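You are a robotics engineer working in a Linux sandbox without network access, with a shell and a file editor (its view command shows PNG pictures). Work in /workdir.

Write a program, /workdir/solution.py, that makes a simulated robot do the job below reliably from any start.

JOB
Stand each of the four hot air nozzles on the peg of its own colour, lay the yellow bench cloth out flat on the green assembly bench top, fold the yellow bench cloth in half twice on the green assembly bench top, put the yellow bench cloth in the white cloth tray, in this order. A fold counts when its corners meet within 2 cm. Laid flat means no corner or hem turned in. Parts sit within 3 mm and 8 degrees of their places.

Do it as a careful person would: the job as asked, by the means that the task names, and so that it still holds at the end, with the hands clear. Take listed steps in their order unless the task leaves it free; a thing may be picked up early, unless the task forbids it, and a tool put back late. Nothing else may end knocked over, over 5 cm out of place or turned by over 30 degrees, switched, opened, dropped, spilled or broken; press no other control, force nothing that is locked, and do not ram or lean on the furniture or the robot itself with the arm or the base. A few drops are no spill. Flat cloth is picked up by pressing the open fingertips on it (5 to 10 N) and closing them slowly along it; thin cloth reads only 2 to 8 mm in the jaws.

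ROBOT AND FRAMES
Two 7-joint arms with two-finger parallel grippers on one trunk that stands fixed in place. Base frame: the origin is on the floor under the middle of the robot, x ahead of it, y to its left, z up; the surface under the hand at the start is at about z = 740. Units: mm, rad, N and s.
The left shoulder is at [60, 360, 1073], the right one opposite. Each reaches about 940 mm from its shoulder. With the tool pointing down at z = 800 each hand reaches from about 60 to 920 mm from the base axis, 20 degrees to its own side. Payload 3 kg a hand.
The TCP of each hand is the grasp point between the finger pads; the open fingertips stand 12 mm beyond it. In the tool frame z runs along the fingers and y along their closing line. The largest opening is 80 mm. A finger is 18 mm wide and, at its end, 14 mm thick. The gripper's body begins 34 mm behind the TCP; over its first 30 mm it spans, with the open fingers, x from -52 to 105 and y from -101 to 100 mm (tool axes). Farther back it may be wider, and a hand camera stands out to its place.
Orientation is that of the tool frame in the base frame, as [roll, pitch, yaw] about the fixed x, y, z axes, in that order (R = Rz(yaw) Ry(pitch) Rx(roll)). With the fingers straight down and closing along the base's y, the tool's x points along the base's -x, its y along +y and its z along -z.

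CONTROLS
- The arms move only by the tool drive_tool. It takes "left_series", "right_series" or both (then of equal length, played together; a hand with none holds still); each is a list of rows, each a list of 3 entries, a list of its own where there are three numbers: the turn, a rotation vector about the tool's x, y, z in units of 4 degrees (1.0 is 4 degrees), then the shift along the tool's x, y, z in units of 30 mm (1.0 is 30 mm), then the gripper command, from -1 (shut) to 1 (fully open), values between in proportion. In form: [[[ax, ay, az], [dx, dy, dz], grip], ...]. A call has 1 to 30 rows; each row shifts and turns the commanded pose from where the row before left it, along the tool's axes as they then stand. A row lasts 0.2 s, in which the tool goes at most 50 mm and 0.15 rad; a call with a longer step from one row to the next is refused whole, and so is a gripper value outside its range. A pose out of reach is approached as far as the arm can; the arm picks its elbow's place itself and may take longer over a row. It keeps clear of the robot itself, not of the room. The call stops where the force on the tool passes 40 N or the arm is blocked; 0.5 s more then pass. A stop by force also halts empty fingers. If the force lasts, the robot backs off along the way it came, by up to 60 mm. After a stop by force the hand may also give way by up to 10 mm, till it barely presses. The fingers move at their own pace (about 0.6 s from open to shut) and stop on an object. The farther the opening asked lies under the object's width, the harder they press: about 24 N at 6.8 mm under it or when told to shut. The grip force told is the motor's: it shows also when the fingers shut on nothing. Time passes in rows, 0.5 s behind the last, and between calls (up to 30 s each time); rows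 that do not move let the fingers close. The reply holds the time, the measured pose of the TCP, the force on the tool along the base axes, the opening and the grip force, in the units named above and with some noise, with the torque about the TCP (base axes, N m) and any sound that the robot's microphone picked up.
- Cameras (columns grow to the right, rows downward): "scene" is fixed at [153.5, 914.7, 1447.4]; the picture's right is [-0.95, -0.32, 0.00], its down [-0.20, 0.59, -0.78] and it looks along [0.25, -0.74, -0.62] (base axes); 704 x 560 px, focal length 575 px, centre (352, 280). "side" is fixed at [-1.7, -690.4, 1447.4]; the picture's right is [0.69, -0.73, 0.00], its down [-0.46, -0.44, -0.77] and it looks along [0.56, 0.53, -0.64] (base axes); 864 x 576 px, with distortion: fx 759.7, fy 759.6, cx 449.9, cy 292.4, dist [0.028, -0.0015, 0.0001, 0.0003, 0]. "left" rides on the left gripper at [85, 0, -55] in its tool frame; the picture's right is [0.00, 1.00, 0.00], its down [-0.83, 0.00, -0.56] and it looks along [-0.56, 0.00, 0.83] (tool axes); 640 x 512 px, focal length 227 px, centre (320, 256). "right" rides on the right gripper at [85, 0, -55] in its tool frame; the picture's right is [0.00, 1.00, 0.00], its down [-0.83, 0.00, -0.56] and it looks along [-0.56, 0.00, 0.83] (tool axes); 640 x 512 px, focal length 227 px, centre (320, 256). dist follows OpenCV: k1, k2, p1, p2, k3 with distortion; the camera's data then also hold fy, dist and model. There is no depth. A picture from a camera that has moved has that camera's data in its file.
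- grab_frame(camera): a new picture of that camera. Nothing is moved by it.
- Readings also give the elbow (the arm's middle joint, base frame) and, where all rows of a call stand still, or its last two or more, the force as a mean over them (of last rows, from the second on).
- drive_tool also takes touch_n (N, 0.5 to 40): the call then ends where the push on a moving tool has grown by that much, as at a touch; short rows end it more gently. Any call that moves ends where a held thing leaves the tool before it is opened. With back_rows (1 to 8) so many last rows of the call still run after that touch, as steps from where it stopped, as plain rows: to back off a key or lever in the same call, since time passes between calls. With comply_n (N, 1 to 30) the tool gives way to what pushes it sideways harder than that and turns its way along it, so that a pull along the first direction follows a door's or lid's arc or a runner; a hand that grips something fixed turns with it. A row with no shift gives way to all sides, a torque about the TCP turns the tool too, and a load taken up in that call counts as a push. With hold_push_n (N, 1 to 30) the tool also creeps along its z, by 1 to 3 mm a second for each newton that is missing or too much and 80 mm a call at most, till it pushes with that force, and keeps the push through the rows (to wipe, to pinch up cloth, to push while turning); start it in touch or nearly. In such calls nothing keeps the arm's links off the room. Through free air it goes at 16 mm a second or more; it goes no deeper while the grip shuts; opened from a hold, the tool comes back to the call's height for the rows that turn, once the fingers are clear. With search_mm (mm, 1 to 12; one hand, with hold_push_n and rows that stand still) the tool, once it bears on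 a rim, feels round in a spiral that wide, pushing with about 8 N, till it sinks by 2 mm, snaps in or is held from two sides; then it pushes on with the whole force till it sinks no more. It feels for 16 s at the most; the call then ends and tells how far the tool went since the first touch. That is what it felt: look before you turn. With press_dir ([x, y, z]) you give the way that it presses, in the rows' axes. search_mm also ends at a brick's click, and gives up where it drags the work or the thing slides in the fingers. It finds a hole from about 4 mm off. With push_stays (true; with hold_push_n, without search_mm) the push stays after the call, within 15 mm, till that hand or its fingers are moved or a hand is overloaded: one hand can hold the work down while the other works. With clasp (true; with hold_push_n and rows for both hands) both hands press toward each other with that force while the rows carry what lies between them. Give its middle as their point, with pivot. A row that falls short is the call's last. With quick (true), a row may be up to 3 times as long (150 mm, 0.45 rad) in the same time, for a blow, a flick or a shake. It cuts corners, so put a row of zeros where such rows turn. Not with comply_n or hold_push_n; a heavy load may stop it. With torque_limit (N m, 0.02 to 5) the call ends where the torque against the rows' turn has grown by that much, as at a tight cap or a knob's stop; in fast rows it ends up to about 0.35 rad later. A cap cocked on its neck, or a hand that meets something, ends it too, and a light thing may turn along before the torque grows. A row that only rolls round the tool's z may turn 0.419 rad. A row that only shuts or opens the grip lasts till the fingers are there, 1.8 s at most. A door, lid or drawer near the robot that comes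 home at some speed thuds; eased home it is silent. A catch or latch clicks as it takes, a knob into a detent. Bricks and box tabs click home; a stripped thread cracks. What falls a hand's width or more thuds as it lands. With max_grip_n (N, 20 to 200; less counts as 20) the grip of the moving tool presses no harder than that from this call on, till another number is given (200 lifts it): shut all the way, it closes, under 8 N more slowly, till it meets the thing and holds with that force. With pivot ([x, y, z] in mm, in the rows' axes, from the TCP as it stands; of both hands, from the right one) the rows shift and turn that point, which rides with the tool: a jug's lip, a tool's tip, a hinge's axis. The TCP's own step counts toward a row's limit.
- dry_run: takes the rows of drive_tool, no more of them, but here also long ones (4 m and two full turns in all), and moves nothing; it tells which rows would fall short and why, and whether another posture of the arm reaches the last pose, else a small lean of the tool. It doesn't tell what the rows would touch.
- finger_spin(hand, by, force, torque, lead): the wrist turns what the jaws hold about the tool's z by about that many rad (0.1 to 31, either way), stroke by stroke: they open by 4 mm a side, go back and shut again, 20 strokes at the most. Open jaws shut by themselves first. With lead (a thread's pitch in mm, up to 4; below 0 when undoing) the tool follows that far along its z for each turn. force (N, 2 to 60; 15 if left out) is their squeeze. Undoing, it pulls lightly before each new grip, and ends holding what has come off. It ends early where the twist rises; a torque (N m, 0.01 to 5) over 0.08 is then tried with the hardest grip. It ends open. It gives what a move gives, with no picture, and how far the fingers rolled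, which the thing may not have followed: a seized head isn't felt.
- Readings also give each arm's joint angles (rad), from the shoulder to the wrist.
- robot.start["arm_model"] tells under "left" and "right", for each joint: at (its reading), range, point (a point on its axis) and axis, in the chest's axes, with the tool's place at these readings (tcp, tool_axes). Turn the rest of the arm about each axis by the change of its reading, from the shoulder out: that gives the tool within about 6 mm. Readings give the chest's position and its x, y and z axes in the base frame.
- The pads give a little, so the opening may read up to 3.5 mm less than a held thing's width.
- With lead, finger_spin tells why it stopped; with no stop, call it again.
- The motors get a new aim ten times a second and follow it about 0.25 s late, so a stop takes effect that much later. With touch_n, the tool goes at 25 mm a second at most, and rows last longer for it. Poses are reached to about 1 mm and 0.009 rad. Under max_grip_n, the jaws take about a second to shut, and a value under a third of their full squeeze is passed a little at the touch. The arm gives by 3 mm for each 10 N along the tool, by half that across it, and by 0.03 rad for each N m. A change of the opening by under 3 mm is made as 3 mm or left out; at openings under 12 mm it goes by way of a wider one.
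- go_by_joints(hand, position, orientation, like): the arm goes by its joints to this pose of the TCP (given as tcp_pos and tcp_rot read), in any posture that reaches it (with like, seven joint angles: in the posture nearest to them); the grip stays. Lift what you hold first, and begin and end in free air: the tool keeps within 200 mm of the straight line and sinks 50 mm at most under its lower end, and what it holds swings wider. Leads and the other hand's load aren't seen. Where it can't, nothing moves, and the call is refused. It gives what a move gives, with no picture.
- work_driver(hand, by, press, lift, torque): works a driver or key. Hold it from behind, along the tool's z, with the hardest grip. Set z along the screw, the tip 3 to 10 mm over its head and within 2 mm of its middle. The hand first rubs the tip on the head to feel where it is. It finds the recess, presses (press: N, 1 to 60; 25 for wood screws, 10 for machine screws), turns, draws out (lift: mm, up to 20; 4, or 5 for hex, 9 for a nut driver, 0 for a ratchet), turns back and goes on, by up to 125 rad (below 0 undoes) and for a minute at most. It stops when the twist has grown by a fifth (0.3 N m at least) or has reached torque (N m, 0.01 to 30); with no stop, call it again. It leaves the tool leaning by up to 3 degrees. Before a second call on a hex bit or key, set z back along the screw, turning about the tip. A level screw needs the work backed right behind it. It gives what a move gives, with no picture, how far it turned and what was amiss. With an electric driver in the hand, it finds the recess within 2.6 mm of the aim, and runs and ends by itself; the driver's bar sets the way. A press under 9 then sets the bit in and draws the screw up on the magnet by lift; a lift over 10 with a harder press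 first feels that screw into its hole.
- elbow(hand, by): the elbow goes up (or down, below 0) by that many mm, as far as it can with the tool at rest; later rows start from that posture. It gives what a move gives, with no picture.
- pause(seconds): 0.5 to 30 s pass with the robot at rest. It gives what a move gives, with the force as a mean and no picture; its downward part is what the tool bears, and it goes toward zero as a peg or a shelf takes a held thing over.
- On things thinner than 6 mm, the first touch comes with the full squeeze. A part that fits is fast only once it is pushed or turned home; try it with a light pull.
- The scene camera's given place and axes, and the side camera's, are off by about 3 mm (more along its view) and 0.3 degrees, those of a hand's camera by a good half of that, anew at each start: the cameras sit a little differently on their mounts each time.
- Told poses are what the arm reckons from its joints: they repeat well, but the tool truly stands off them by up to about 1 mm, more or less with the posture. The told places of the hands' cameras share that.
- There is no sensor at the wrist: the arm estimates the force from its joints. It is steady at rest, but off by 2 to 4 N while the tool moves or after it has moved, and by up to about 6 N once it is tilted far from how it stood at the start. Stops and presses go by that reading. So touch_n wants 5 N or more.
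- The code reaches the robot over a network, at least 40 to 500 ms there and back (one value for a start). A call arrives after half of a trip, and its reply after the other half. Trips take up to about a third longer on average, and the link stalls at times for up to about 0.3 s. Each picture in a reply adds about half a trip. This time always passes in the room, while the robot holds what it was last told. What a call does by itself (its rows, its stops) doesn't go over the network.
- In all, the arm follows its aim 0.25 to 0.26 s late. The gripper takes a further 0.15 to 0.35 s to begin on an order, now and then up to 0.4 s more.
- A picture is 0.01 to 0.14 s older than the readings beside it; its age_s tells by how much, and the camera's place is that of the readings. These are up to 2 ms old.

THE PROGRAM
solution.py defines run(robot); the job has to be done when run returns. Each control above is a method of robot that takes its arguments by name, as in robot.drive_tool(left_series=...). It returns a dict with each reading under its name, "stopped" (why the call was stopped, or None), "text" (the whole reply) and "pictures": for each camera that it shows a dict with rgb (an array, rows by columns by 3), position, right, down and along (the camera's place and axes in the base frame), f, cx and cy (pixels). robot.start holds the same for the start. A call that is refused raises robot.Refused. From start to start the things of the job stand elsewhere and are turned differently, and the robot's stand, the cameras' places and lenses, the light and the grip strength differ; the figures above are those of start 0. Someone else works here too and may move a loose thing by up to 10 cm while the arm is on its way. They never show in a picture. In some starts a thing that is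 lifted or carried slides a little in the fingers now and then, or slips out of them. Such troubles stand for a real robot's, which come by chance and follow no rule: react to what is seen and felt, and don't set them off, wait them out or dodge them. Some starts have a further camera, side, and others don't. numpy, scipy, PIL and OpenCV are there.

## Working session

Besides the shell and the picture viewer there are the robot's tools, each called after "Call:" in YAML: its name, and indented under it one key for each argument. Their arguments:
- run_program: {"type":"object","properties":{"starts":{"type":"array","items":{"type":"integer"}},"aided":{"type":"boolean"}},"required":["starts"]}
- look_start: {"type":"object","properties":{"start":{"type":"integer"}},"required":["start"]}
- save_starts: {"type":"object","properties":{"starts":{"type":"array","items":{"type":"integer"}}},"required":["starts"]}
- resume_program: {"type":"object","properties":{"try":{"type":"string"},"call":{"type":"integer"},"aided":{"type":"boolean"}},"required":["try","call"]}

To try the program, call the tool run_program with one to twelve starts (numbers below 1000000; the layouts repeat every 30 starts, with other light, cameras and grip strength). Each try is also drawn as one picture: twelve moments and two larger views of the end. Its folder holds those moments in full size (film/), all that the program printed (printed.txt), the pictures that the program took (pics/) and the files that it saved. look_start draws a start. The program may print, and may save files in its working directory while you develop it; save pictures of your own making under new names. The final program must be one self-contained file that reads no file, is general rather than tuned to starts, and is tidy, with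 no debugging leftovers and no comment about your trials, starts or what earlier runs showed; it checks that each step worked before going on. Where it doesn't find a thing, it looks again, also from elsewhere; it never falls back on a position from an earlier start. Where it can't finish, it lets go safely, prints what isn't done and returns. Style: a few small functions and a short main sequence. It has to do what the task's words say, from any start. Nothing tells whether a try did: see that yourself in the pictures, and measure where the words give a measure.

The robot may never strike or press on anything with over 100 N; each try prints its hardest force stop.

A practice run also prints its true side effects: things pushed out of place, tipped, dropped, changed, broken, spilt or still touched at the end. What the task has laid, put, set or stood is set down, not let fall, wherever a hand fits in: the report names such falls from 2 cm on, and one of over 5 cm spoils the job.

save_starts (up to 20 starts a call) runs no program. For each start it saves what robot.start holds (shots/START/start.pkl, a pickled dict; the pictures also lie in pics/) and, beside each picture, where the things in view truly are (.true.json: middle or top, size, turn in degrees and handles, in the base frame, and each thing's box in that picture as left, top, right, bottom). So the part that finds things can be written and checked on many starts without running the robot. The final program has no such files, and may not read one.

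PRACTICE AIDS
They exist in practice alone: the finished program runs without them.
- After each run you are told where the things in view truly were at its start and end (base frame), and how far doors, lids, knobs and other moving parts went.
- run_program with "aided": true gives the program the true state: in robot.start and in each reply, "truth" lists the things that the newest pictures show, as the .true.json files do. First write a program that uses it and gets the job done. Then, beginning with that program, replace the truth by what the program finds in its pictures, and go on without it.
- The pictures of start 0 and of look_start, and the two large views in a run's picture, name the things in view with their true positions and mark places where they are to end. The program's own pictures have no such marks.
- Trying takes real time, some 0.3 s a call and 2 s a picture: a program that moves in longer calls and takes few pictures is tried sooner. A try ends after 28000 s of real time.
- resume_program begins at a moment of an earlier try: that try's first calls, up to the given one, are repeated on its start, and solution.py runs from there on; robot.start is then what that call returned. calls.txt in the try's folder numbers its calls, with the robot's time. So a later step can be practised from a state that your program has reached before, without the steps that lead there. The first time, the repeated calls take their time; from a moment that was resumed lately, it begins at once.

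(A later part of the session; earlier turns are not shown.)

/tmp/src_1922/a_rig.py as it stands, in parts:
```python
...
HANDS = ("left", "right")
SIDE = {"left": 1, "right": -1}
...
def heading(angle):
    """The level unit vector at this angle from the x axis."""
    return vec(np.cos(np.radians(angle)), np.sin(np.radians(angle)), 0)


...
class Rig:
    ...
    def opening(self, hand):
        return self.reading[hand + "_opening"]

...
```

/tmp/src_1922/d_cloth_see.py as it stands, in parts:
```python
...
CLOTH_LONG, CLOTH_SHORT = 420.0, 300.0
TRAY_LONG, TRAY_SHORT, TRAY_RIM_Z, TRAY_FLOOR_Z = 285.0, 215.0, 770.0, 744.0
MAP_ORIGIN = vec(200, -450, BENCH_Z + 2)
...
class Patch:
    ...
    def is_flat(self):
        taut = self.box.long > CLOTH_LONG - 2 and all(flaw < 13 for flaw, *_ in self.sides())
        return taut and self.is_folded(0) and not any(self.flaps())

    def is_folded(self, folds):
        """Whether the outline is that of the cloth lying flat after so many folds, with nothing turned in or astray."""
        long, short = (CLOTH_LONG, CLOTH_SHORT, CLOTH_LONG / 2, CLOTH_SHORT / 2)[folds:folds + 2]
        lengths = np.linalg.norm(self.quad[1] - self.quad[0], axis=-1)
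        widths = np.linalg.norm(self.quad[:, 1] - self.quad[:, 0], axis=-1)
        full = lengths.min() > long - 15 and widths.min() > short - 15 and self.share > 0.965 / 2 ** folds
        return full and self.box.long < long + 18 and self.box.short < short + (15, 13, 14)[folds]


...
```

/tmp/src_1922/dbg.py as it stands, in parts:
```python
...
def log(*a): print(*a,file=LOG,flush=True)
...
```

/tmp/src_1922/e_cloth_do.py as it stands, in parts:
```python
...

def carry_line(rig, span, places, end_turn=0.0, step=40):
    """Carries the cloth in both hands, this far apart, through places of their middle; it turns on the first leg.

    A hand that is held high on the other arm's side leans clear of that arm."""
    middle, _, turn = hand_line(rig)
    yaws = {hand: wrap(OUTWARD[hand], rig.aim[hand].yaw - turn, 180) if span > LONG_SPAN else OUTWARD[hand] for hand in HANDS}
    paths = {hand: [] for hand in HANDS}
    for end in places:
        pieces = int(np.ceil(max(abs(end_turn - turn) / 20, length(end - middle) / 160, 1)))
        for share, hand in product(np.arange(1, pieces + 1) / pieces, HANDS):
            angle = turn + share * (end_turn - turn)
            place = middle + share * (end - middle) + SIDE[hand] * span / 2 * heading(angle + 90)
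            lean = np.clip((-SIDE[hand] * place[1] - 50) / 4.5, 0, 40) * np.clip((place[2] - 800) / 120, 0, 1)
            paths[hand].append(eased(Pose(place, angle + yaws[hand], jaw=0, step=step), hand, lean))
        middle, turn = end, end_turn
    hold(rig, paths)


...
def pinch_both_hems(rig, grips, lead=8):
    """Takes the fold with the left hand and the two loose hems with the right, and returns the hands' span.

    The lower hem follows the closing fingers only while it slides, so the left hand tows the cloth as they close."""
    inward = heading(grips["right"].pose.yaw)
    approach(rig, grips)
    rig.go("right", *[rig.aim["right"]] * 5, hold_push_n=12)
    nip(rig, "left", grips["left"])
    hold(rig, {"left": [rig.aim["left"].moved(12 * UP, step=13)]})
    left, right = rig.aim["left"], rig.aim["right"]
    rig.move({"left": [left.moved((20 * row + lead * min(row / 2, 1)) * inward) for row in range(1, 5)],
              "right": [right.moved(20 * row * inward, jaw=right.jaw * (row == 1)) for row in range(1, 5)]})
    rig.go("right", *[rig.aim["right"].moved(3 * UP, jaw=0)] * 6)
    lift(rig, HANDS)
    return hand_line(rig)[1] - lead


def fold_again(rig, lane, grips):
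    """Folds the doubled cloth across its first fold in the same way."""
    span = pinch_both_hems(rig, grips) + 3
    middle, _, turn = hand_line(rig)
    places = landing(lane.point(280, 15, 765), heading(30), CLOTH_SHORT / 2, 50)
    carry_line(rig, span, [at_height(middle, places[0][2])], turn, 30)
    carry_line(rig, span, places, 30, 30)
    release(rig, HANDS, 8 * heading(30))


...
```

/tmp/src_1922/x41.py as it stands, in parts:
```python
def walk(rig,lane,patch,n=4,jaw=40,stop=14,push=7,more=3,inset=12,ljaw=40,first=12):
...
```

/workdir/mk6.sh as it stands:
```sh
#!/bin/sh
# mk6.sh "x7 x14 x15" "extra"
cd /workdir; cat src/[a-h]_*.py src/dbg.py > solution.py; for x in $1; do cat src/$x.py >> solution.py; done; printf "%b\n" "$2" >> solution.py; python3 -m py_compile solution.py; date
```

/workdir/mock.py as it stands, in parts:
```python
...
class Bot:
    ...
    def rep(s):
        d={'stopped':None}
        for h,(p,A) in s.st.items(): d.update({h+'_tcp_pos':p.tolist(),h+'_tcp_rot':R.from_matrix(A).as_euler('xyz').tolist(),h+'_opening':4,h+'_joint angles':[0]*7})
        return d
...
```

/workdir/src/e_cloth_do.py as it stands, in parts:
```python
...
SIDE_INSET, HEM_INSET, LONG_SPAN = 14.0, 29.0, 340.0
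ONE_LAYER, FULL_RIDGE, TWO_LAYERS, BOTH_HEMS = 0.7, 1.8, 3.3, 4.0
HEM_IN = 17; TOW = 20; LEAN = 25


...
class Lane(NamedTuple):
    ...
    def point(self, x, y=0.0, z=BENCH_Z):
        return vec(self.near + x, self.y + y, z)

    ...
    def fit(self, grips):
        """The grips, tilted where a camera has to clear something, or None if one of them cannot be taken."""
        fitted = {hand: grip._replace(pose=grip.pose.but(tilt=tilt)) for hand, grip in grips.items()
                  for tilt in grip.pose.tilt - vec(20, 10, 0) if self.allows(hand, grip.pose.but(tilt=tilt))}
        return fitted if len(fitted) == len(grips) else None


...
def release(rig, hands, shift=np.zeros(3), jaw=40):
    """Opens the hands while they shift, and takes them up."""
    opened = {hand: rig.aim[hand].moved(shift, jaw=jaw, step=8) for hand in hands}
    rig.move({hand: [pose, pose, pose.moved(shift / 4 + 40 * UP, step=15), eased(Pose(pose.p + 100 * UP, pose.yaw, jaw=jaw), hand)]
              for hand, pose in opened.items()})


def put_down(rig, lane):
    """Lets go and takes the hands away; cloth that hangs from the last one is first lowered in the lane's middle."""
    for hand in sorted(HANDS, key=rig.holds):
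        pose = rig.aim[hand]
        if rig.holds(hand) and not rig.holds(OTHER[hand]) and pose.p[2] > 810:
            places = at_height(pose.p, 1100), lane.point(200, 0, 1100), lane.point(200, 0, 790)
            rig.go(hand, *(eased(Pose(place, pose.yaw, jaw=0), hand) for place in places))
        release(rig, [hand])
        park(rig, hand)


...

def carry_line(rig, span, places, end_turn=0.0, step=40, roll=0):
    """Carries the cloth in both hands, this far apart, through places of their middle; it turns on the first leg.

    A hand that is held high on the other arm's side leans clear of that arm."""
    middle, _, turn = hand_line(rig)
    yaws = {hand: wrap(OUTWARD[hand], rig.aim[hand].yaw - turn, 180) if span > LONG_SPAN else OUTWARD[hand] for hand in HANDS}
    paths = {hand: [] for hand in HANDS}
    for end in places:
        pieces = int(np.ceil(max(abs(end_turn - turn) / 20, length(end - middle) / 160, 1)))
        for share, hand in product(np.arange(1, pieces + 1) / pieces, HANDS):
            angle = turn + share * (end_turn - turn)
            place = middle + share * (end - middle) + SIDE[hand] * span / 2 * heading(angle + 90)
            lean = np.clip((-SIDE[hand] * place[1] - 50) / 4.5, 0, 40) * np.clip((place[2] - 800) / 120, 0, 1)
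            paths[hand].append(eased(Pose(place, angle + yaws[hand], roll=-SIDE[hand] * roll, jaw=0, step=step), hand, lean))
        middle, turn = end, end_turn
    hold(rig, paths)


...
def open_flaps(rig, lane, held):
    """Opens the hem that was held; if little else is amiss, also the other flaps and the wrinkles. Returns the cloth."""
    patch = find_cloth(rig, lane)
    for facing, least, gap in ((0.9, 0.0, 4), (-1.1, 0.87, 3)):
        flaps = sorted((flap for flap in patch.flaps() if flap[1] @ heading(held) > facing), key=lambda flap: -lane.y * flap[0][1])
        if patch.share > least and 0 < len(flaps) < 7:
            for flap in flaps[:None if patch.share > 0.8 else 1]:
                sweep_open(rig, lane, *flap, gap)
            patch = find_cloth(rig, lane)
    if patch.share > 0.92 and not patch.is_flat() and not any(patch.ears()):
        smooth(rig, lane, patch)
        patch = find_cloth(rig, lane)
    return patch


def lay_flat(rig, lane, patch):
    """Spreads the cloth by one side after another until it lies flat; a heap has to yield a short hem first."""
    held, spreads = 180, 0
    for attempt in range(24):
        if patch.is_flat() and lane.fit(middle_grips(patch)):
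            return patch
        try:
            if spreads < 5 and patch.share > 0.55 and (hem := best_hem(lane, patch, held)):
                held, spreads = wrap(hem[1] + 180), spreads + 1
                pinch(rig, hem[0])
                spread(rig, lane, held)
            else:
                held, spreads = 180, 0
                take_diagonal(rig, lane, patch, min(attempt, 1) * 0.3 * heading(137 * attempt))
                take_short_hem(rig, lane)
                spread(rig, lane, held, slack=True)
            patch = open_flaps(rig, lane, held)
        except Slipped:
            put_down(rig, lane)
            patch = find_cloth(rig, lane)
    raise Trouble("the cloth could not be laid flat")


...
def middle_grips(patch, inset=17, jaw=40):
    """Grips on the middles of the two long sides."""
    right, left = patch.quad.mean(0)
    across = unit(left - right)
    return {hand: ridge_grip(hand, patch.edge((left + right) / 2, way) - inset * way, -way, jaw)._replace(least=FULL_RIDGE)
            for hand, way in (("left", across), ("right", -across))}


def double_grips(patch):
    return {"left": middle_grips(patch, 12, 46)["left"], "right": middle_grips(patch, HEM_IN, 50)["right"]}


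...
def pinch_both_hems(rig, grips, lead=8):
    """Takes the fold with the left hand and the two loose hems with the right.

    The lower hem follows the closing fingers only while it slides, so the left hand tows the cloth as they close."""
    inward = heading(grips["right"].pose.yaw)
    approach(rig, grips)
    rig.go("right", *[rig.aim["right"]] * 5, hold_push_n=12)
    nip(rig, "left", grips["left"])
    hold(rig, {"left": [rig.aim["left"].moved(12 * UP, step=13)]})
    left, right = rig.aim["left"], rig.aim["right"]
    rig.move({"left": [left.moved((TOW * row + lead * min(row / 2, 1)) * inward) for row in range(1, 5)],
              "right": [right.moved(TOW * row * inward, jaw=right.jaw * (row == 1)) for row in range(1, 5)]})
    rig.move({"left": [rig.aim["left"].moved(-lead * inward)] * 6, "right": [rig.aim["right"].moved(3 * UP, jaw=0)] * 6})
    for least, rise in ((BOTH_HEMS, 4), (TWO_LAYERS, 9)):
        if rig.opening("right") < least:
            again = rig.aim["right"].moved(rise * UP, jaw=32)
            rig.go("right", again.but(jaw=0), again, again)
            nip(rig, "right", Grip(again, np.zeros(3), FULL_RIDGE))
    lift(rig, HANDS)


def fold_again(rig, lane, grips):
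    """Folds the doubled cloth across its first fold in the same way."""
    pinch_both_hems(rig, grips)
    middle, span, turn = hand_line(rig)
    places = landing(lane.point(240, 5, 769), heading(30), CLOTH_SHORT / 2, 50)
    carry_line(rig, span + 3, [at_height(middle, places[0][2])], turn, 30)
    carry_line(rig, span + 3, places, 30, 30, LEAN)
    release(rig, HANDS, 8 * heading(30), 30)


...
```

Call:
resume_program:
  try: "088_start3"
  call: 94
  aided: true

```text
start 3: the program ran to its end; ended at 283 s after 25 calls; force stops 0; side effects: none; picture: runs/145_start3/film.png
truly, at the start (base frame, mm): fine nozzle middle [532.0, -395.0, 769.0], turned 90.0 degrees; small nozzle middle [430.0, -433.0, 751.0], turned 159.0 degrees; medium nozzle middle [526.0, -256.0, 769.0], turned -178.0 degrees; wide nozzle middle [398.0, -306.0, 752.0], turned 128.0 degrees; yellow bench cloth middle [518.0, 77.0, 763.0], its own corners [[576.0, 89.0, 741.0], [587.0, 11.0, 757.0], [440.0, 18.0, 742.0], [519.0, 198.0, 741.0]], 16% lying open; green assembly bench top top [700.0, 60.0, 740.0], turned -90.0 degrees; white cloth tray top [596.0, 397.0, 744.0], turned 88.0 degrees; nozzle rack middle [585.0, -300.0, 760.0], turned -90.0 degrees; nozzle panel middle [535.0, -300.0, 744.0], turned -90.0 degrees; cloth tray middle [596.0, 397.0, 755.0], turned -92.0 degrees
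truly, at the end (base frame, mm): fine nozzle middle [532.0, -395.0, 769.0], turned 90.0 degrees; small nozzle middle [430.0, -433.0, 751.0], turned 159.0 degrees; medium nozzle middle [526.0, -256.0, 769.0], turned -178.0 degrees; wide nozzle middle [398.0, -306.0, 752.0], turned 128.0 degrees; yellow bench cloth middle [595.0, 398.0, 748.0], its own corners [[687.0, 319.0, 752.0], [689.0, 321.0, 745.0], [694.0, 327.0, 745.0], [687.0, 320.0, 754.0]], 26% lying open; green assembly bench top top [700.0, 60.0, 740.0], turned -90.0 degrees; white cloth tray top [596.0, 397.0, 744.0], turned 88.0 degrees; nozzle panel middle [535.0, -300.0, 744.0], turned -90.0 degrees; nozzle rack middle [585.0, -300.0, 760.0], turned -90.0 degrees; cloth tray middle [596.0, 397.0, 755.0], turned -92.0 degrees
real {'TOW': 9, 'tray': True}
fold2 [218. 156. -62.] [[-5,2,4],[0,2,1],[7,-3,1],[-2,-1,7]] meet [5, 6, 7, 8, 11, 13]
True
tray [214. 154.  -4.] [[-3,2,12],[-1,0,5],[6,-4,5],[-2,2,14]] meet [2, 8, 8, 9, 13, 13]
```

```bash
cd /workdir; sed 's/ q\[[^]]*\]//g' runs/145_start3/log.txt | cut -c1-170 | sed -n 8,40p
```

```text
[  26] #5 t=241.5 drive  |l [500.8, 122.1, 762.8] F[0.4, -2.1, -0.8] o2.7 
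[  32] #6 t=242.9 drive  |l [478.8, 159.4, 764.0] F[1.5, -5.7, -1.0] o2.7 |r [575.6, -1.1, 754.9] F[1.2, 0.3, 10.2] o11.1 
[  39] #7 t=244.6 drive  |l [482.3, 153.3, 763.1] F[-1.1, -0.3, 0.0] o2.7 |r [575.4, -1.0, 755.2] F[1.4, 1.3, 4.6] o4.3 
[  44] #8 t=245.8 drive  |l [482.6, 153.3, 776.7] F[-0.8, -0.1, -1.0] o2.7 |r [574.1, -2.5, 773.9] F[-0.4, 1.2, 0.8] o4.3 
   NOTE tow l2.7 r4.3
[  45] #9 pic right cloth [[470, -77, 741], [691, 56, 743], [692, 54, 748], [477, -78, 743]] 0.45
   NOTE got[[130,-101,8],[130,-99,3],[-127,-102,1],[-122,-106,3]]
[  54] #10 t=247.8 drive  |l [481.7, 154.4, 932.0] F[0.1, -1.1, -0.3] o2.7 |r [574.5, -4.5, 932.4] F[0.1, 2.7, 0.0] o4.3 
[  78] #11 t=253.2 drive  |l [564.5, 132.5, 768.4] F[-0.3, -1.9, -0.5] o2.7 |r [656.4, -26.9, 769.4] F[-0.3, 2.2, 0.5] o4.3 
[  84] #12 t=255.6 drive  |l [572.2, 137.4, 867.9] F[-1.2, -2.2, -0.8] o29.7 |r [662.5, -23.6, 868.7] F[-0.1, -0.6, -0.3] o30.2 
[  88] #13 t=259.5 drive  |r [468.8, -520.4, 998.1] F[0.2, 1.1, 0.9] o79.9 
[  91] #14 t=261.4 drive  |l [580.6, 48.9, 1100.0] F[-1.8, 0.0, -0.4] o79.9 
[  92] #15 pic left cloth [[540, -96, 744], [545, -94, 741], [553, -95, 741], [544, -97, 747]] 0.27
   SEE box [217.5, 155.6, -61.9] mid [555.1, 25.3] area 32764 blunt 2/6/4/-1 flaw 150/151/210/210 L [209.3, 208.4] W [148.1, 147.0] [2]  meet [5, 6, 7, 8, 11, 13] 0.27
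STEP stow t=261.4 #15
[  95] #16 t=263.9 drive  |l [593.7, 398.2, 1098.9] F[0.3, -2.2, 1.4] o79.9 
[  96] #17 pic left cloth [[540, -96, 744], [545, -94, 741], [553, -95, 741], [544, -97, 747]] 0.27
[ 100] #18 t=267.6 drive  |l [616.9, 58.4, 779.5] F[-0.3, -1.2, 0.8] o31.9 
[ 102] #19 t=268.9 drive  |l [617.0, 58.9, 760.3] F[-0.5, -1.1, 1.3] o31.9 
[ 111] #20 t=271.3 drive  |l [605.7, 52.0, 756.4] F[2.2, 0.3, 4.7] o3.8 
   NOTE l3.8
[ 116] #21 t=272.2 drive  |l [604.6, 52.3, 776.8] F[-0.4, -0.7, 0.1] o3.8 
[ 143] #22 t=277.6 drive  |l [597.8, 456.8, 767.4] F[-0.4, -1.2, 0.6] o3.8 
[ 151] #23 t=280.0 drive  |l [597.5, 457.3, 867.1] F[-0.8, -1.1, 0.2] o25.9 
[ 153] #24 t=282.9 drive  |l [596.6, 397.2, 1099.2] F[-1.1, -0.4, -0.7] o79.7 
[ 154] #25 pic left cloth [[687, 319, 752], [689, 321, 745], [694, 327, 745], [687, 320, 754]] 0.26
```

```bash
cd /workdir; python3 - <<'EOF'
s=open('src/e_cloth_do.py').read()
def rep(a,b):
    global s
    assert a in s,a
    s=s.replace(a,b)
rep("ONE_LAYER, FULL_RIDGE, TWO_LAYERS, BOTH_HEMS = 0.7, 1.8, 3.3, 4.0\nHEM_IN = 17; TOW = 20; LEAN = 25\n","ONE_LAYER, FULL_RIDGE, TWO_LAYERS, TWO_FULL_RIDGES = 1.2, 1.8, 3.0, 4.0\nPATIENCE_S = 1150\n")
rep("BOTH_HEMS","TWO_FULL_RIDGES"); rep("TOW * row","20 * row")
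rep('middle_grips(patch, HEM_IN, 50)','middle_grips(patch, 17, 50)')
rep(", step=40, roll=0):",", step=40):"); rep(" roll=-SIDE[hand] * roll,","")
rep("lane.point(240, 5, 769)","lane.point(255, 10, 765)"); rep('''30, 30, LEAN)
    release(rig, HANDS, 8 * heading(30), 30)''','''30, 30)
    release(rig, HANDS, 8 * heading(30))''')
rep("lane.point(200, 0, 1100), lane.point(200, 0, 790)","lane.point(110, 0, 1100), lane.point(320, 0, 790)")
rep("is first lowered in the lane's middle","is first drawn down along the lane")
rep("(-1.1, 0.87, 3)):","(-1.1, 0.87, 3), (-1.1, 0.97, 2.5)):")
rep('''    for attempt in range(24):
        if patch.is_flat() and lane.fit(middle_grips(patch)):
            return patch
''','''    for attempt in range(60):
        if patch.is_flat() and lane.fit(middle_grips(patch)):
            return patch
        if rig.reading["t"] > PATIENCE_S:
            break
''')
open('src/e_cloth_do.py','w').write(s)
s=open('src/d_cloth_see.py').read()
rep("(15, 13, 14)[folds]","(15, 13, 10)[folds]")
open('src/d_cloth_see.py','w').write(s)
EOF
head -c 1500 runs/145_start3/calls.txt | tail -c 700; echo; tail -3 runs/145_start3/calls.txt; ls runs/145_start3; cat src/b_noz_see.py src/c_noz_do.py | wc; sed -n '/^def rack_nozzles/,$p' src/c_noz_do.py; cat src/[a-h]_*.py > /tmp/f.py; python3 -m pyflakes /tmp/f.py 2>&1 | head; wc /tmp/f.py; awk 'length>135' /tmp/f.py | wc -l; cat cs.py
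```

```text
ame
40 90.7 s drive_tool
41 92.2 s drive_tool
42 94.9 s drive_tool
43 96.0 s drive_tool
44 98.0 s drive_tool
45 101.6 s drive_tool
46 102.8 s drive_tool
47 107.6 s drive_tool
48 110.5 s drive_tool
49 114.0 s drive_tool
50 116.7 s drive_tool
51 118.5 s go_by_joints
52 118.8 s grab_frame
53 123.8 s drive_tool
54 125.1 s drive_tool
55 127.9 s drive_tool
56 129.0 s drive_tool
57 130.2 s drive_tool
58 132.8 s drive_tool
59 136.3 s drive_tool
60 138.7 s drive_tool
61 142.6 s drive_tool
62 145.9 s drive_tool
63 146.0 s grab_frame
64 148.9 s drive_tool
65 150.5 s go_by_joints
66 154.0 s drive_tool
67 159.0 s drive_tool
68 161.1 s drive_tool
69 166.0 s drive_tool
70 168.1 s drive_tool
71 173.2 s driv
117 280.0 s drive_tool
118 282.9 s drive_tool
119 283.0 s grab_frame
calls.txt
film
film.png
log.txt
pics
printed.txt
solution.py
truth_009.json
truth_015.json
truth_017.json
truth_025.json
    391    2298   18160
def rack_nozzles(rig, site):
    """Puts nozzles on their pegs, the standing ones first, until all four are seen seated."""
    for _ in range(20):
        site, nozzles = survey(rig, site)
        loose = [nozzle for nozzle in nozzles if not site.rack.carries(nozzle)]
        if not loose and len(nozzles) < len(TUBE_RADIUS):
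            raise Trouble("a nozzle was not found")
        if not loose:
            return site
        nozzle = max(loose, key=lambda nozzle: (nozzle.standing, nozzle.base[0]))
        balls = obstacles(site, [other for other in nozzles if other is not nozzle])
        nozzle = look_closely(rig, nozzle, best_grasp(nozzle, site, balls).yaw, site)
        if nozzle is None or site.rack.carries(nozzle):
            continue
        grasp, place = best_grasp(nozzle, site, balls), free_place(site, balls)
        try:
            pick(rig, grasp)
            if nozzle.standing:
                put_on_peg(rig, nozzle.colour, site.rack)
            else:
                stand_up(rig, nozzle, grasp, site, place)
        except Slipped:
            put_aside(rig, place)
    raise Trouble("not all nozzles could be put on their pegs")
python3.13: No module named pyflakes
 1321  7864 62570 /tmp/f.py
2
# compact cloth summary: python3 cs.py 'RUNGLOB' [from_call]
import sys,glob,re
lo=int(sys.argv[2]) if len(sys.argv)>2 else 0; hi=int(sys.argv[3]) if len(sys.argv)>3 else 9999
for d in sorted(glob.glob('/workdir/runs/'+sys.argv[1])):
    print('==',d.split('/')[-1]); line='';n=0;last=''
    def flush():
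        global line
        if line and lo<=n<=hi: print(line)
        line=''
    for l in open(d+'/log.txt'):
        l=l.rstrip(); m=re.match(r'\[ *(\d+)\] #(\d+)',l)
        if m: n=int(m[2]); last=l[:24]
        if l.startswith('   SEE'):
            flush(); l=re.sub(r'(?<!\b0)\.\d(?!\d*$)','',l).replace(', ',','); l=l.replace('   SEE box ','').replace('corners ','c').replace('area ','A')
            if not re.search(r'A(1[012]\d{4}|6\d{4}|3[0-6]\d{3}) ',l): l=re.sub(r' blunt.*(?= \S+$)','',l)
            if not re.search(r'A(12[1-9]\d{3}|6\d{4}|3[0-6]\d{3}) ',l): l=re.sub(r' L \[.*(?= \S+$)','',l)
            if not re.search(r'A1[012]\d{4} ',l): l=re.sub(r' blunt \S+ flaw \S+','',l)
            line=f'#{n} {l}'
        elif l.startswith('STEP'):
            w=l.split(); 
            line+=' '+w[1].replace('take_','').replace('sweep_open','s')+(':'+w[4].split('.')[0] if len(w)>4 else '')+('/'+w[5][:3] if w[1]=='spread' and len(w)>5 else '')
        elif l.startswith('SLIPPED'): line+=f' SLIP#{n}['+'<'.join(x for x in re.findall(r'(\w+):\d+',l) if x not in('lay_out','put_cloth_away'))+']'
        elif l.startswith('   NOTE') or l.startswith('Traceback'): line+=' '+l.strip().replace(', ',',').replace('NOTE ','')
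        elif 'take_tip' in l and l.startswith('   >'): line+=' '+l.split('(')[1][0]+('+' if 'True' in l else '-')
        elif 'FORCE-STOP' in l: line+=f' F#{n}'
        elif 'LEFT-TOOL' in l: line+=f' lost#{n}'
        elif 'out of reach' in l:
            t='J'+re.search(r'joint ([\d, ]+) at',l)[1].replace(' ','') if 'joint' in l else 'arm' if 'other arm' in l else 'far'
            t=' '+re.search(r"'(\w)\w+ hand out",l)[1]+t
            if not line.endswith(t): line+=t
    flush(); print('  ',last)
```

```bash
cd /workdir; cat > unused.py <<'EOF'
import ast,re,sys
src=open(sys.argv[1]).read(); t=ast.parse(src); names=[]
for n in ast.walk(t):
    if isinstance(n,(ast.FunctionDef,ast.ClassDef)): names.append(n.name)
    if isinstance(n,(ast.Import,ast.ImportFrom)): names+=[a.asname or a.name for a in n.names]
for n in t.body:
    if isinstance(n,ast.Assign): names+=[x.id for tt in n.targets for x in ast.walk(tt) if isinstance(x,ast.Name)]
print([n for n in names if len(re.findall(r'\b'+n+r'\b',src))<2])
for f in ast.walk(t):
    if isinstance(f,ast.FunctionDef):
        st={x.id for x in ast.walk(f) if isinstance(x,ast.Name) and isinstance(x.ctx,ast.Store)}|{a.arg for a in f.args.args}; ld={x.id for x in ast.walk(f) if isinstance(x,ast.Name) and isinstance(x.ctx,ast.Load)}
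        if st-ld-{'_','self'}: print(f.name,st-ld-{'_','self'})
EOF
python3 unused.py /tmp/f.py; cat > src/x46.py <<'EOF'
def pinch_both_hems(rig,grips,_f=pinch_both_hems):
    n=SPY.n; _f(rig,grips); log('   NOTE',f"tow l{rig.opening('left')} r{rig.opening('right')} n{SPY.n-n}")
EOF
cp -r src /tmp/src_2035; ./mk6.sh "x7 x14 x46" ""; python3 mock2.py x7 x14 2>&1 | tail -2
```

```text
['TRAY_FLOOR_Z']
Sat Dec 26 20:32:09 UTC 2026
  File "sol", line 1174, in lay_flat
KeyError: 't'
```

```bash
cd /workdir; sed -i 's/TRAY_LONG, TRAY_SHORT, TRAY_RIM_Z, TRAY_FLOOR_Z = 285.0, 215.0, 770.0, 744.0/TRAY_LONG, TRAY_SHORT, TRAY_RIM_Z = 285.0, 215.0, 770.0/' src/d_cloth_see.py; grep -n "stopped" mock*.py | head -3; sed -i "s/'stopped':None/'t':0,'stopped':None/; s/stopped=None/t=0,stopped=None/" mock2.py; ./mk6.sh "x7 x14 x46" ""; python3 mock2.py x7 x14 2>&1 | tail -2
```

```text
mock.py:12:        d={'stopped':None}
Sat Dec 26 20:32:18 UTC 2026
  File "sol", line 1174, in lay_flat
KeyError: 't'
```

```bash
cd /workdir; sed -i "s/d={'stopped':None}/d={'t':0,'stopped':None}/" mock.py; python3 mock2.py x7 x14 2>&1 | tail -2
```

```text
g {'l': 827, 'r': 610}; g {'l': 592, 'r': 725}; g {'l': 663}; {'left': -90, 'right': 90}
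the cloth could not be laid flat
```

Call:
run_program:
  starts: [38,43,47,62]

```text
start 38: the program ran to its end; ended at 595 s after 268 calls; force stops 0; side effects: none; picture: runs/146_start38/film.png
truly, at the start (base frame, mm): fine nozzle middle [463.0, -371.0, 769.0], turned -166.0 degrees; small nozzle middle [455.0, -224.0, 769.0], turned 69.0 degrees; medium nozzle middle [518.0, -446.0, 751.0], turned -5.0 degrees; wide nozzle middle [504.0, -214.0, 769.0], turned 152.0 degrees; yellow bench cloth middle [546.0, -8.0, 761.0], its own corners [[600.0, 13.0, 741.0], [635.0, -60.0, 756.0], [506.0, -91.0, 741.0], [530.0, 121.0, 741.0]], 18% lying open; green assembly bench top top [700.0, 60.0, 740.0], turned -90.0 degrees; white cloth tray top [580.0, 371.0, 744.0], turned 108.0 degrees; nozzle panel middle [535.0, -300.0, 744.0], turned -90.0 degrees; nozzle rack middle [585.0, -300.0, 760.0], turned -90.0 degrees; cloth tray middle [580.0, 371.0, 755.0], turned -72.0 degrees
truly, at the end (base frame, mm): fine nozzle middle [588.0, -235.0, 781.0], turned -165.0 degrees; small nozzle middle [588.0, -279.0, 781.0], turned 79.0 degrees; medium nozzle middle [588.0, -323.0, 781.0], turned 13.0 degrees; wide nozzle middle [588.0, -367.0, 781.0], turned -118.0 degrees; yellow bench cloth middle [583.0, 377.0, 748.0], its own corners [[701.0, 345.0, 751.0], [700.0, 347.0, 745.0], [702.0, 354.0, 745.0], [700.0, 343.0, 752.0]], 26% lying open; green assembly bench top top [700.0, 60.0, 740.0], turned -90.0 degrees; white cloth tray top [580.0, 371.0, 744.0], turned 108.0 degrees; nozzle rack middle [584.0, -300.0, 760.0], turned -90.0 degrees; cloth tray middle [580.0, 371.0, 755.0], turned -72.0 degrees; nozzle panel middle [535.0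, -300.0, 744.0], turned -90.0 degrees
The job is done.

start 43: the program ran to its end; ended at 414 s after 175 calls; force stops 0; side effects: nozzle fine on the floor; picture: runs/146_start43/film.png
truly, at the start (base frame, mm): fine nozzle middle [353.0, -292.0, 752.0], turned -111.0 degrees; small nozzle middle [427.0, -368.0, 769.0], turned 6.0 degrees; medium nozzle middle [430.0, -315.0, 769.0], turned -71.0 degrees; wide nozzle middle [347.0, -490.0, 752.0], turned 145.0 degrees; yellow bench cloth middle [429.0, -60.0, 766.0], its own corners [[479.0, -43.0, 741.0], [504.0, -117.0, 751.0], [361.0, -94.0, 741.0], [504.0, 34.0, 746.0]], 15% lying open; green assembly bench top top [650.0, -40.0, 740.0], turned -90.0 degrees; white cloth tray top [523.0, 275.0, 744.0], turned 104.0 degrees; nozzle rack middle [535.0, -400.0, 760.0], turned -90.0 degrees; nozzle panel middle [485.0, -400.0, 744.0], turned -90.0 degrees; cloth tray middle [523.0, 275.0, 755.0], turned -76.0 degrees
truly, at the end (base frame, mm): fine nozzle middle [253.0, -665.0, 12.0], turned -57.0 degrees; small nozzle middle [540.0, -379.0, 781.0], turned 74.0 degrees; medium nozzle middle [540.0, -423.0, 781.0], turned -76.0 degrees; wide nozzle middle [539.0, -467.0, 781.0], turned 94.0 degrees; yellow bench cloth middle [429.0, -60.0, 766.0], its own corners [[479.0, -43.0, 741.0], [504.0, -117.0, 751.0], [361.0, -94.0, 741.0], [504.0, 34.0, 746.0]], 15% lying open; green assembly bench top top [650.0, -40.0, 740.0], turned -90.0 degrees; white cloth tray top [523.0, 275.0, 744.0], turned 104.0 degrees; nozzle rack middle [535.0, -400.0, 760.0], turned -90.0 degrees; cloth tray middle [523.0, 275.0, 755.0], turned -76.0 degrees; nozzle panel middle [485.0, -400.0, 744.0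], turned -90.0 degrees
Not done: standing the nozzles on their pegs; folding the cloth and putting it in the tray (a nozzle was not found).

start 47: the program ran to its end; ended at 653 s after 266 calls; force stops 0; side effects: none; picture: runs/146_start47/film.png
truly, at the start (base frame, mm): fine nozzle middle [445.0, -373.0, 769.0], turned -35.0 degrees; small nozzle middle [503.0, -155.0, 751.0], turned 6.0 degrees; medium nozzle middle [454.0, -276.0, 769.0], turned 158.0 degrees; wide nozzle middle [510.0, -337.0, 769.0], turned -61.0 degrees; yellow bench cloth middle [530.0, 43.0, 762.0], its own corners [[586.0, 79.0, 741.0], [622.0, 1.0, 758.0], [518.0, -62.0, 744.0], [553.0, 146.0, 764.0]], 16% lying open; green assembly bench top top [700.0, 60.0, 740.0], turned -90.0 degrees; white cloth tray top [578.0, 403.0, 744.0], turned 82.0 degrees; nozzle rack middle [585.0, -300.0, 760.0], turned -90.0 degrees; cloth tray middle [578.0, 403.0, 755.0], turned -98.0 degrees; nozzle panel middle [535.0, -300.0, 744.0], turned -90.0 degrees
truly, at the end (base frame, mm): fine nozzle middle [588.0, -235.0, 781.0], turned -47.0 degrees; small nozzle middle [586.0, -279.0, 781.0], turned -134.0 degrees; medium nozzle middle [586.0, -323.0, 781.0], turned 162.0 degrees; wide nozzle middle [584.0, -367.0, 781.0], turned -62.0 degrees; yellow bench cloth middle [576.0, 402.0, 748.0], its own corners [[662.0, 313.0, 748.0], [661.0, 317.0, 746.0], [664.0, 321.0, 745.0], [659.0, 315.0, 751.0]], 26% lying open; green assembly bench top top [700.0, 60.0, 740.0], turned -90.0 degrees; white cloth tray top [578.0, 403.0, 744.0], turned 82.0 degrees; nozzle rack middle [582.0, -301.0, 760.0], turned -92.0 degrees; cloth tray middle [578.0, 403.0, 755.0],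 turned -98.0 degrees; nozzle panel middle [535.0, -300.0, 744.0], turned -90.0 degrees
The job is done.

start 62: the program ran to its end; ended at 1169 s after 424 calls; force stops 1, the hardest at 40 N; side effects: none; picture: runs/146_start62/film.png
truly, at the start (base frame, mm): fine nozzle middle [507.0, -360.0, 769.0], turned 108.0 degrees; small nozzle middle [400.0, -301.0, 751.0], turned 83.0 degrees; medium nozzle middle [475.0, -463.0, 769.0], turned 177.0 degrees; wide nozzle middle [512.0, -303.0, 769.0], turned -117.0 degrees; yellow bench cloth middle [583.0, -89.0, 764.0], its own corners [[633.0, -52.0, 741.0], [665.0, -128.0, 749.0], [535.0, -141.0, 763.0], [641.0, 12.0, 741.0]], 18% lying open; green assembly bench top top [700.0, -40.0, 740.0], turned -90.0 degrees; white cloth tray top [613.0, 290.0, 744.0], turned 85.0 degrees; nozzle rack middle [585.0, -400.0, 760.0], turned -90.0 degrees; nozzle panel middle [535.0, -400.0, 744.0], turned -90.0 degrees; cloth tray middle [613.0, 290.0, 755.0], turned -95.0 degrees
truly, at the end (base frame, mm): fine nozzle middle [588.0, -335.0, 781.0], turned 107.0 degrees; small nozzle middle [588.0, -378.0, 781.0], turned 165.0 degrees; medium nozzle middle [589.0, -423.0, 781.0], turned 177.0 degrees; wide nozzle middle [588.0, -466.0, 781.0], turned -57.0 degrees; yellow bench cloth middle [570.0, -83.0, 744.0], its own corners [[358.0, -49.0, 741.0], [378.0, -222.0, 749.0], [790.0, -210.0, 741.0], [747.0, 82.0, 741.0]], 86% lying open; green assembly bench top top [700.0, -40.0, 740.0], turned -90.0 degrees; white cloth tray top [613.0, 290.0, 744.0], turned 85.0 degrees; nozzle panel middle [535.0, -400.0, 744.0], turned -90.0 degrees; nozzle rack middle [585.0, -400.0, 760.0], turned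 -90.0 degrees; cloth tray middle [613.0, 290.0, 755.0], turned -95.0 degrees
Not done: folding the cloth and putting it in the tray (the cloth could not be laid flat).
```

```bash
cd /workdir; python3 cs.py '146*' | cut -c1-500
```

```text
== 146_start38
 rack_nozzles put_cloth_away lane (371.0,17.4,Tray(578.4,372.5,18.7))
#146 [208,174,-49] mid [536,-5] A22759 None diagonal l2.2* l r2.1 r370 short_hem l2.8 spread:180
#178 [387,301,-9] mid [586,11] A106893 blunt -17/4/3/3 flaw 6/35/39/69 None s:26 s:26
#186 [417,301,-9] mid [573,14] A113828 blunt -17/4/4/3 flaw 7/68/10/19 None s:26 s:26 s:26 s:26
#198 [416,301,-8] mid [572,12] A115078 blunt 4/4/4/3 flaw 7/31/10/71 None r2.8 l3.0 spread:-90
#210 [425,272,-1] mid [593,23] A112181 blunt 0/3/-1/2 flaw 34/32/4/6 None s:26 s:26 s:26
#220 [419,301,-0.7] mid [594,6] A123740 blunt 3/3/2/2 flaw 6/7/5/11 L [408,415] W [291,292] [0] FLAT  None fold_once r2.8 l2.9
#232 [302,213,30] mid [573,8] A63111 L [297,296] W [200,207] [1]   None fold_again l3.4 tow l3.3 r4.6 n8
#246 [215,155,-57] mid [578,-3] A32747 L [208,208] W [147,147] [2]   None stow l4.2
#258 [214,154,20] mid [577,377] A32122 L [207,205] W [147,150] [2]   None lane (371.0,17.7,Tray(578.4,372.9,18.6)) rack_nozzles withdraw
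   [1592] #268 t=595.3 driv
== 146_start43
 rack_nozzles lost#23 lost#60 lost#98 withdraw
   [ 592] #175 t=414.1 driv
== 146_start47
 rack_nozzles put_cloth_away lane (373.0,41.0,Tray(578.7,400.7,-8.6))
#123 [212,145,-67] mid [533,49] A20231 None diagonal l4.9 l r2.7 r303 l2.9 l362 short_hem l2.3 spread:180
#166 [388,302,-10] mid [582,13] A108156 blunt 7/3/3/4 flaw 9/33/47/78 None s:26 s:26
#175 [417,301,-11] mid [561,14] A118619 blunt -4/4/4/5 flaw 11/25/18/25 None s:26 s:26 s:26 s:26
#188 [424,302,-11] mid [557,15] A121672 blunt 9/3/3/5 flaw 11/20/11/35 L [384,407] W [295,291] []   None r3.0 l2.9 spread:-90
#200 [424,273,-0.9] mid [592,47] A112027 blunt 0/2/2/2 flaw 34/31/6/7 None s:26 s:26 s:26
#211 [418,304,-1] mid [592,31] A123504 blunt 3/2/4/2 flaw 6/4/7/20 L [401,415] W [293,295] []   None smooth
#216 [422,305,0.7] mid [629,46] A124948 blunt 4/2/4/-1 flaw 4/6/4/9 L [412,417] W [292,296] [0] FLAT  None fold_once r2.9 l2.3
#228 [305,214,31] mid [581,26] A64234 L [297,301] W [206,209] [1]   None fold_again l4.0 r4.3 tow l3.8 r4.2 n10
#244 [216,155,-62] mid [579,22] A32973 L [208,207] W [148,147] [2]   None stow l4.5
#256 [212,154,-10] mid [573,401] A32168 L [208,205] W [147,147] [2]   None lane (372.0,40.7,Tray(578.8,400.2,-8.7)) rack_nozzles withdraw
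   [1785] #266 t=653.4 driv
== 146_start62
 rack_nozzles put_cloth_away lane (373.0,-61.3,Tray(612.9,289.3,-5.3))
#121 [181,170,-68] mid [586,-81] A23842 None diagonal r3.3 r l3.3 l215 r2.9 r375 short_hem r2.9 spread:180
#169 [372,242,-88] mid [516,-81] A73600 None s:26
#175 [389,206,89] mid [499,-81] A65356 L [372,321] W [173,172] []   None diagonal l5.2 l r2.9** r345 F#200 l2.7 l409 short_hem r2.4 spread:180
#220 [388,282,6] mid [575,-73] A82487 None s:26
#227 [419,270,3] mid [567,-75] A86397 None larm SLIP#228[hover<approach<pinch<pinch<lay_flat]
#235 [419,270,4] mid [566,-75] A86391 None r2.2 l3.0 spread:90
#248 [428,272,1] mid [592,-70] A110169 blunt 4/0/10/-5 flaw 41/38/9/16 None s:26 s:26 s:26
#256 [419,303,0.6] mid [592,-56] A122295 blunt 5/2/10/0 flaw 17/5/14/18 L [406,405] W [293,286] [0]   None s:18
#263 [421,304,0.7] mid [592,-56] A122839 blunt 6/2/0/0 flaw 7/5/15/9 L [415,406] W [294,291] [0]   None smooth
#269 [421,303,-1] mid [630,-68] A124874 blunt 5/2/-2/4 flaw 4/7/5/6 L [415,414] W [290,295] [0] FLAT  None fold_once r2.9 l2.9
#280 [304,214,30] mid [578,-77] A63768 L [295,299] W [205,208] [1]   None fold_again l4.0 r4.6 tow l4.0 r4.6 n10
#296 [224,161,-54] mid [592,-83] A34450 L [216,209] W [138,145] []   None diagonal r7.0* r larm SLIP#311[hover<approach<pinch<pinch<take_tip<take_tip<take_diagonal<lay_flat] larm
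#319 [191,163,-63] mid [612,-44] A24308 None diagonal l2.9 l r3.4 r221 larm SLIP#342[hover<approach<pinch<pinch<take_tip<take_tip<take_diagonal<lay_flat] larm
#350 [291,194,18] mid [571,-49] A40959 None diagonal r3.8 r l3.3 l276 r2.9 r382 short_hem r2.4 spread:180
#395 [383,298,2] mid [594,-81] A107022 blunt -4/2/3/12 flaw 20/11/72/41 None s:26 s:26
#406 [425,296,4] mid [584,-78] A111293 blunt 5/-11/4/12 flaw 21/53/15/42 None s:26 s:26 s:26 s:26 s:18
#422 [418,299,5] mid [583,-91] A107751 blunt 1/24/4/5 flaw 10/116/38/9 None withdraw
   [3690] #424 t=1168.4 dri
```

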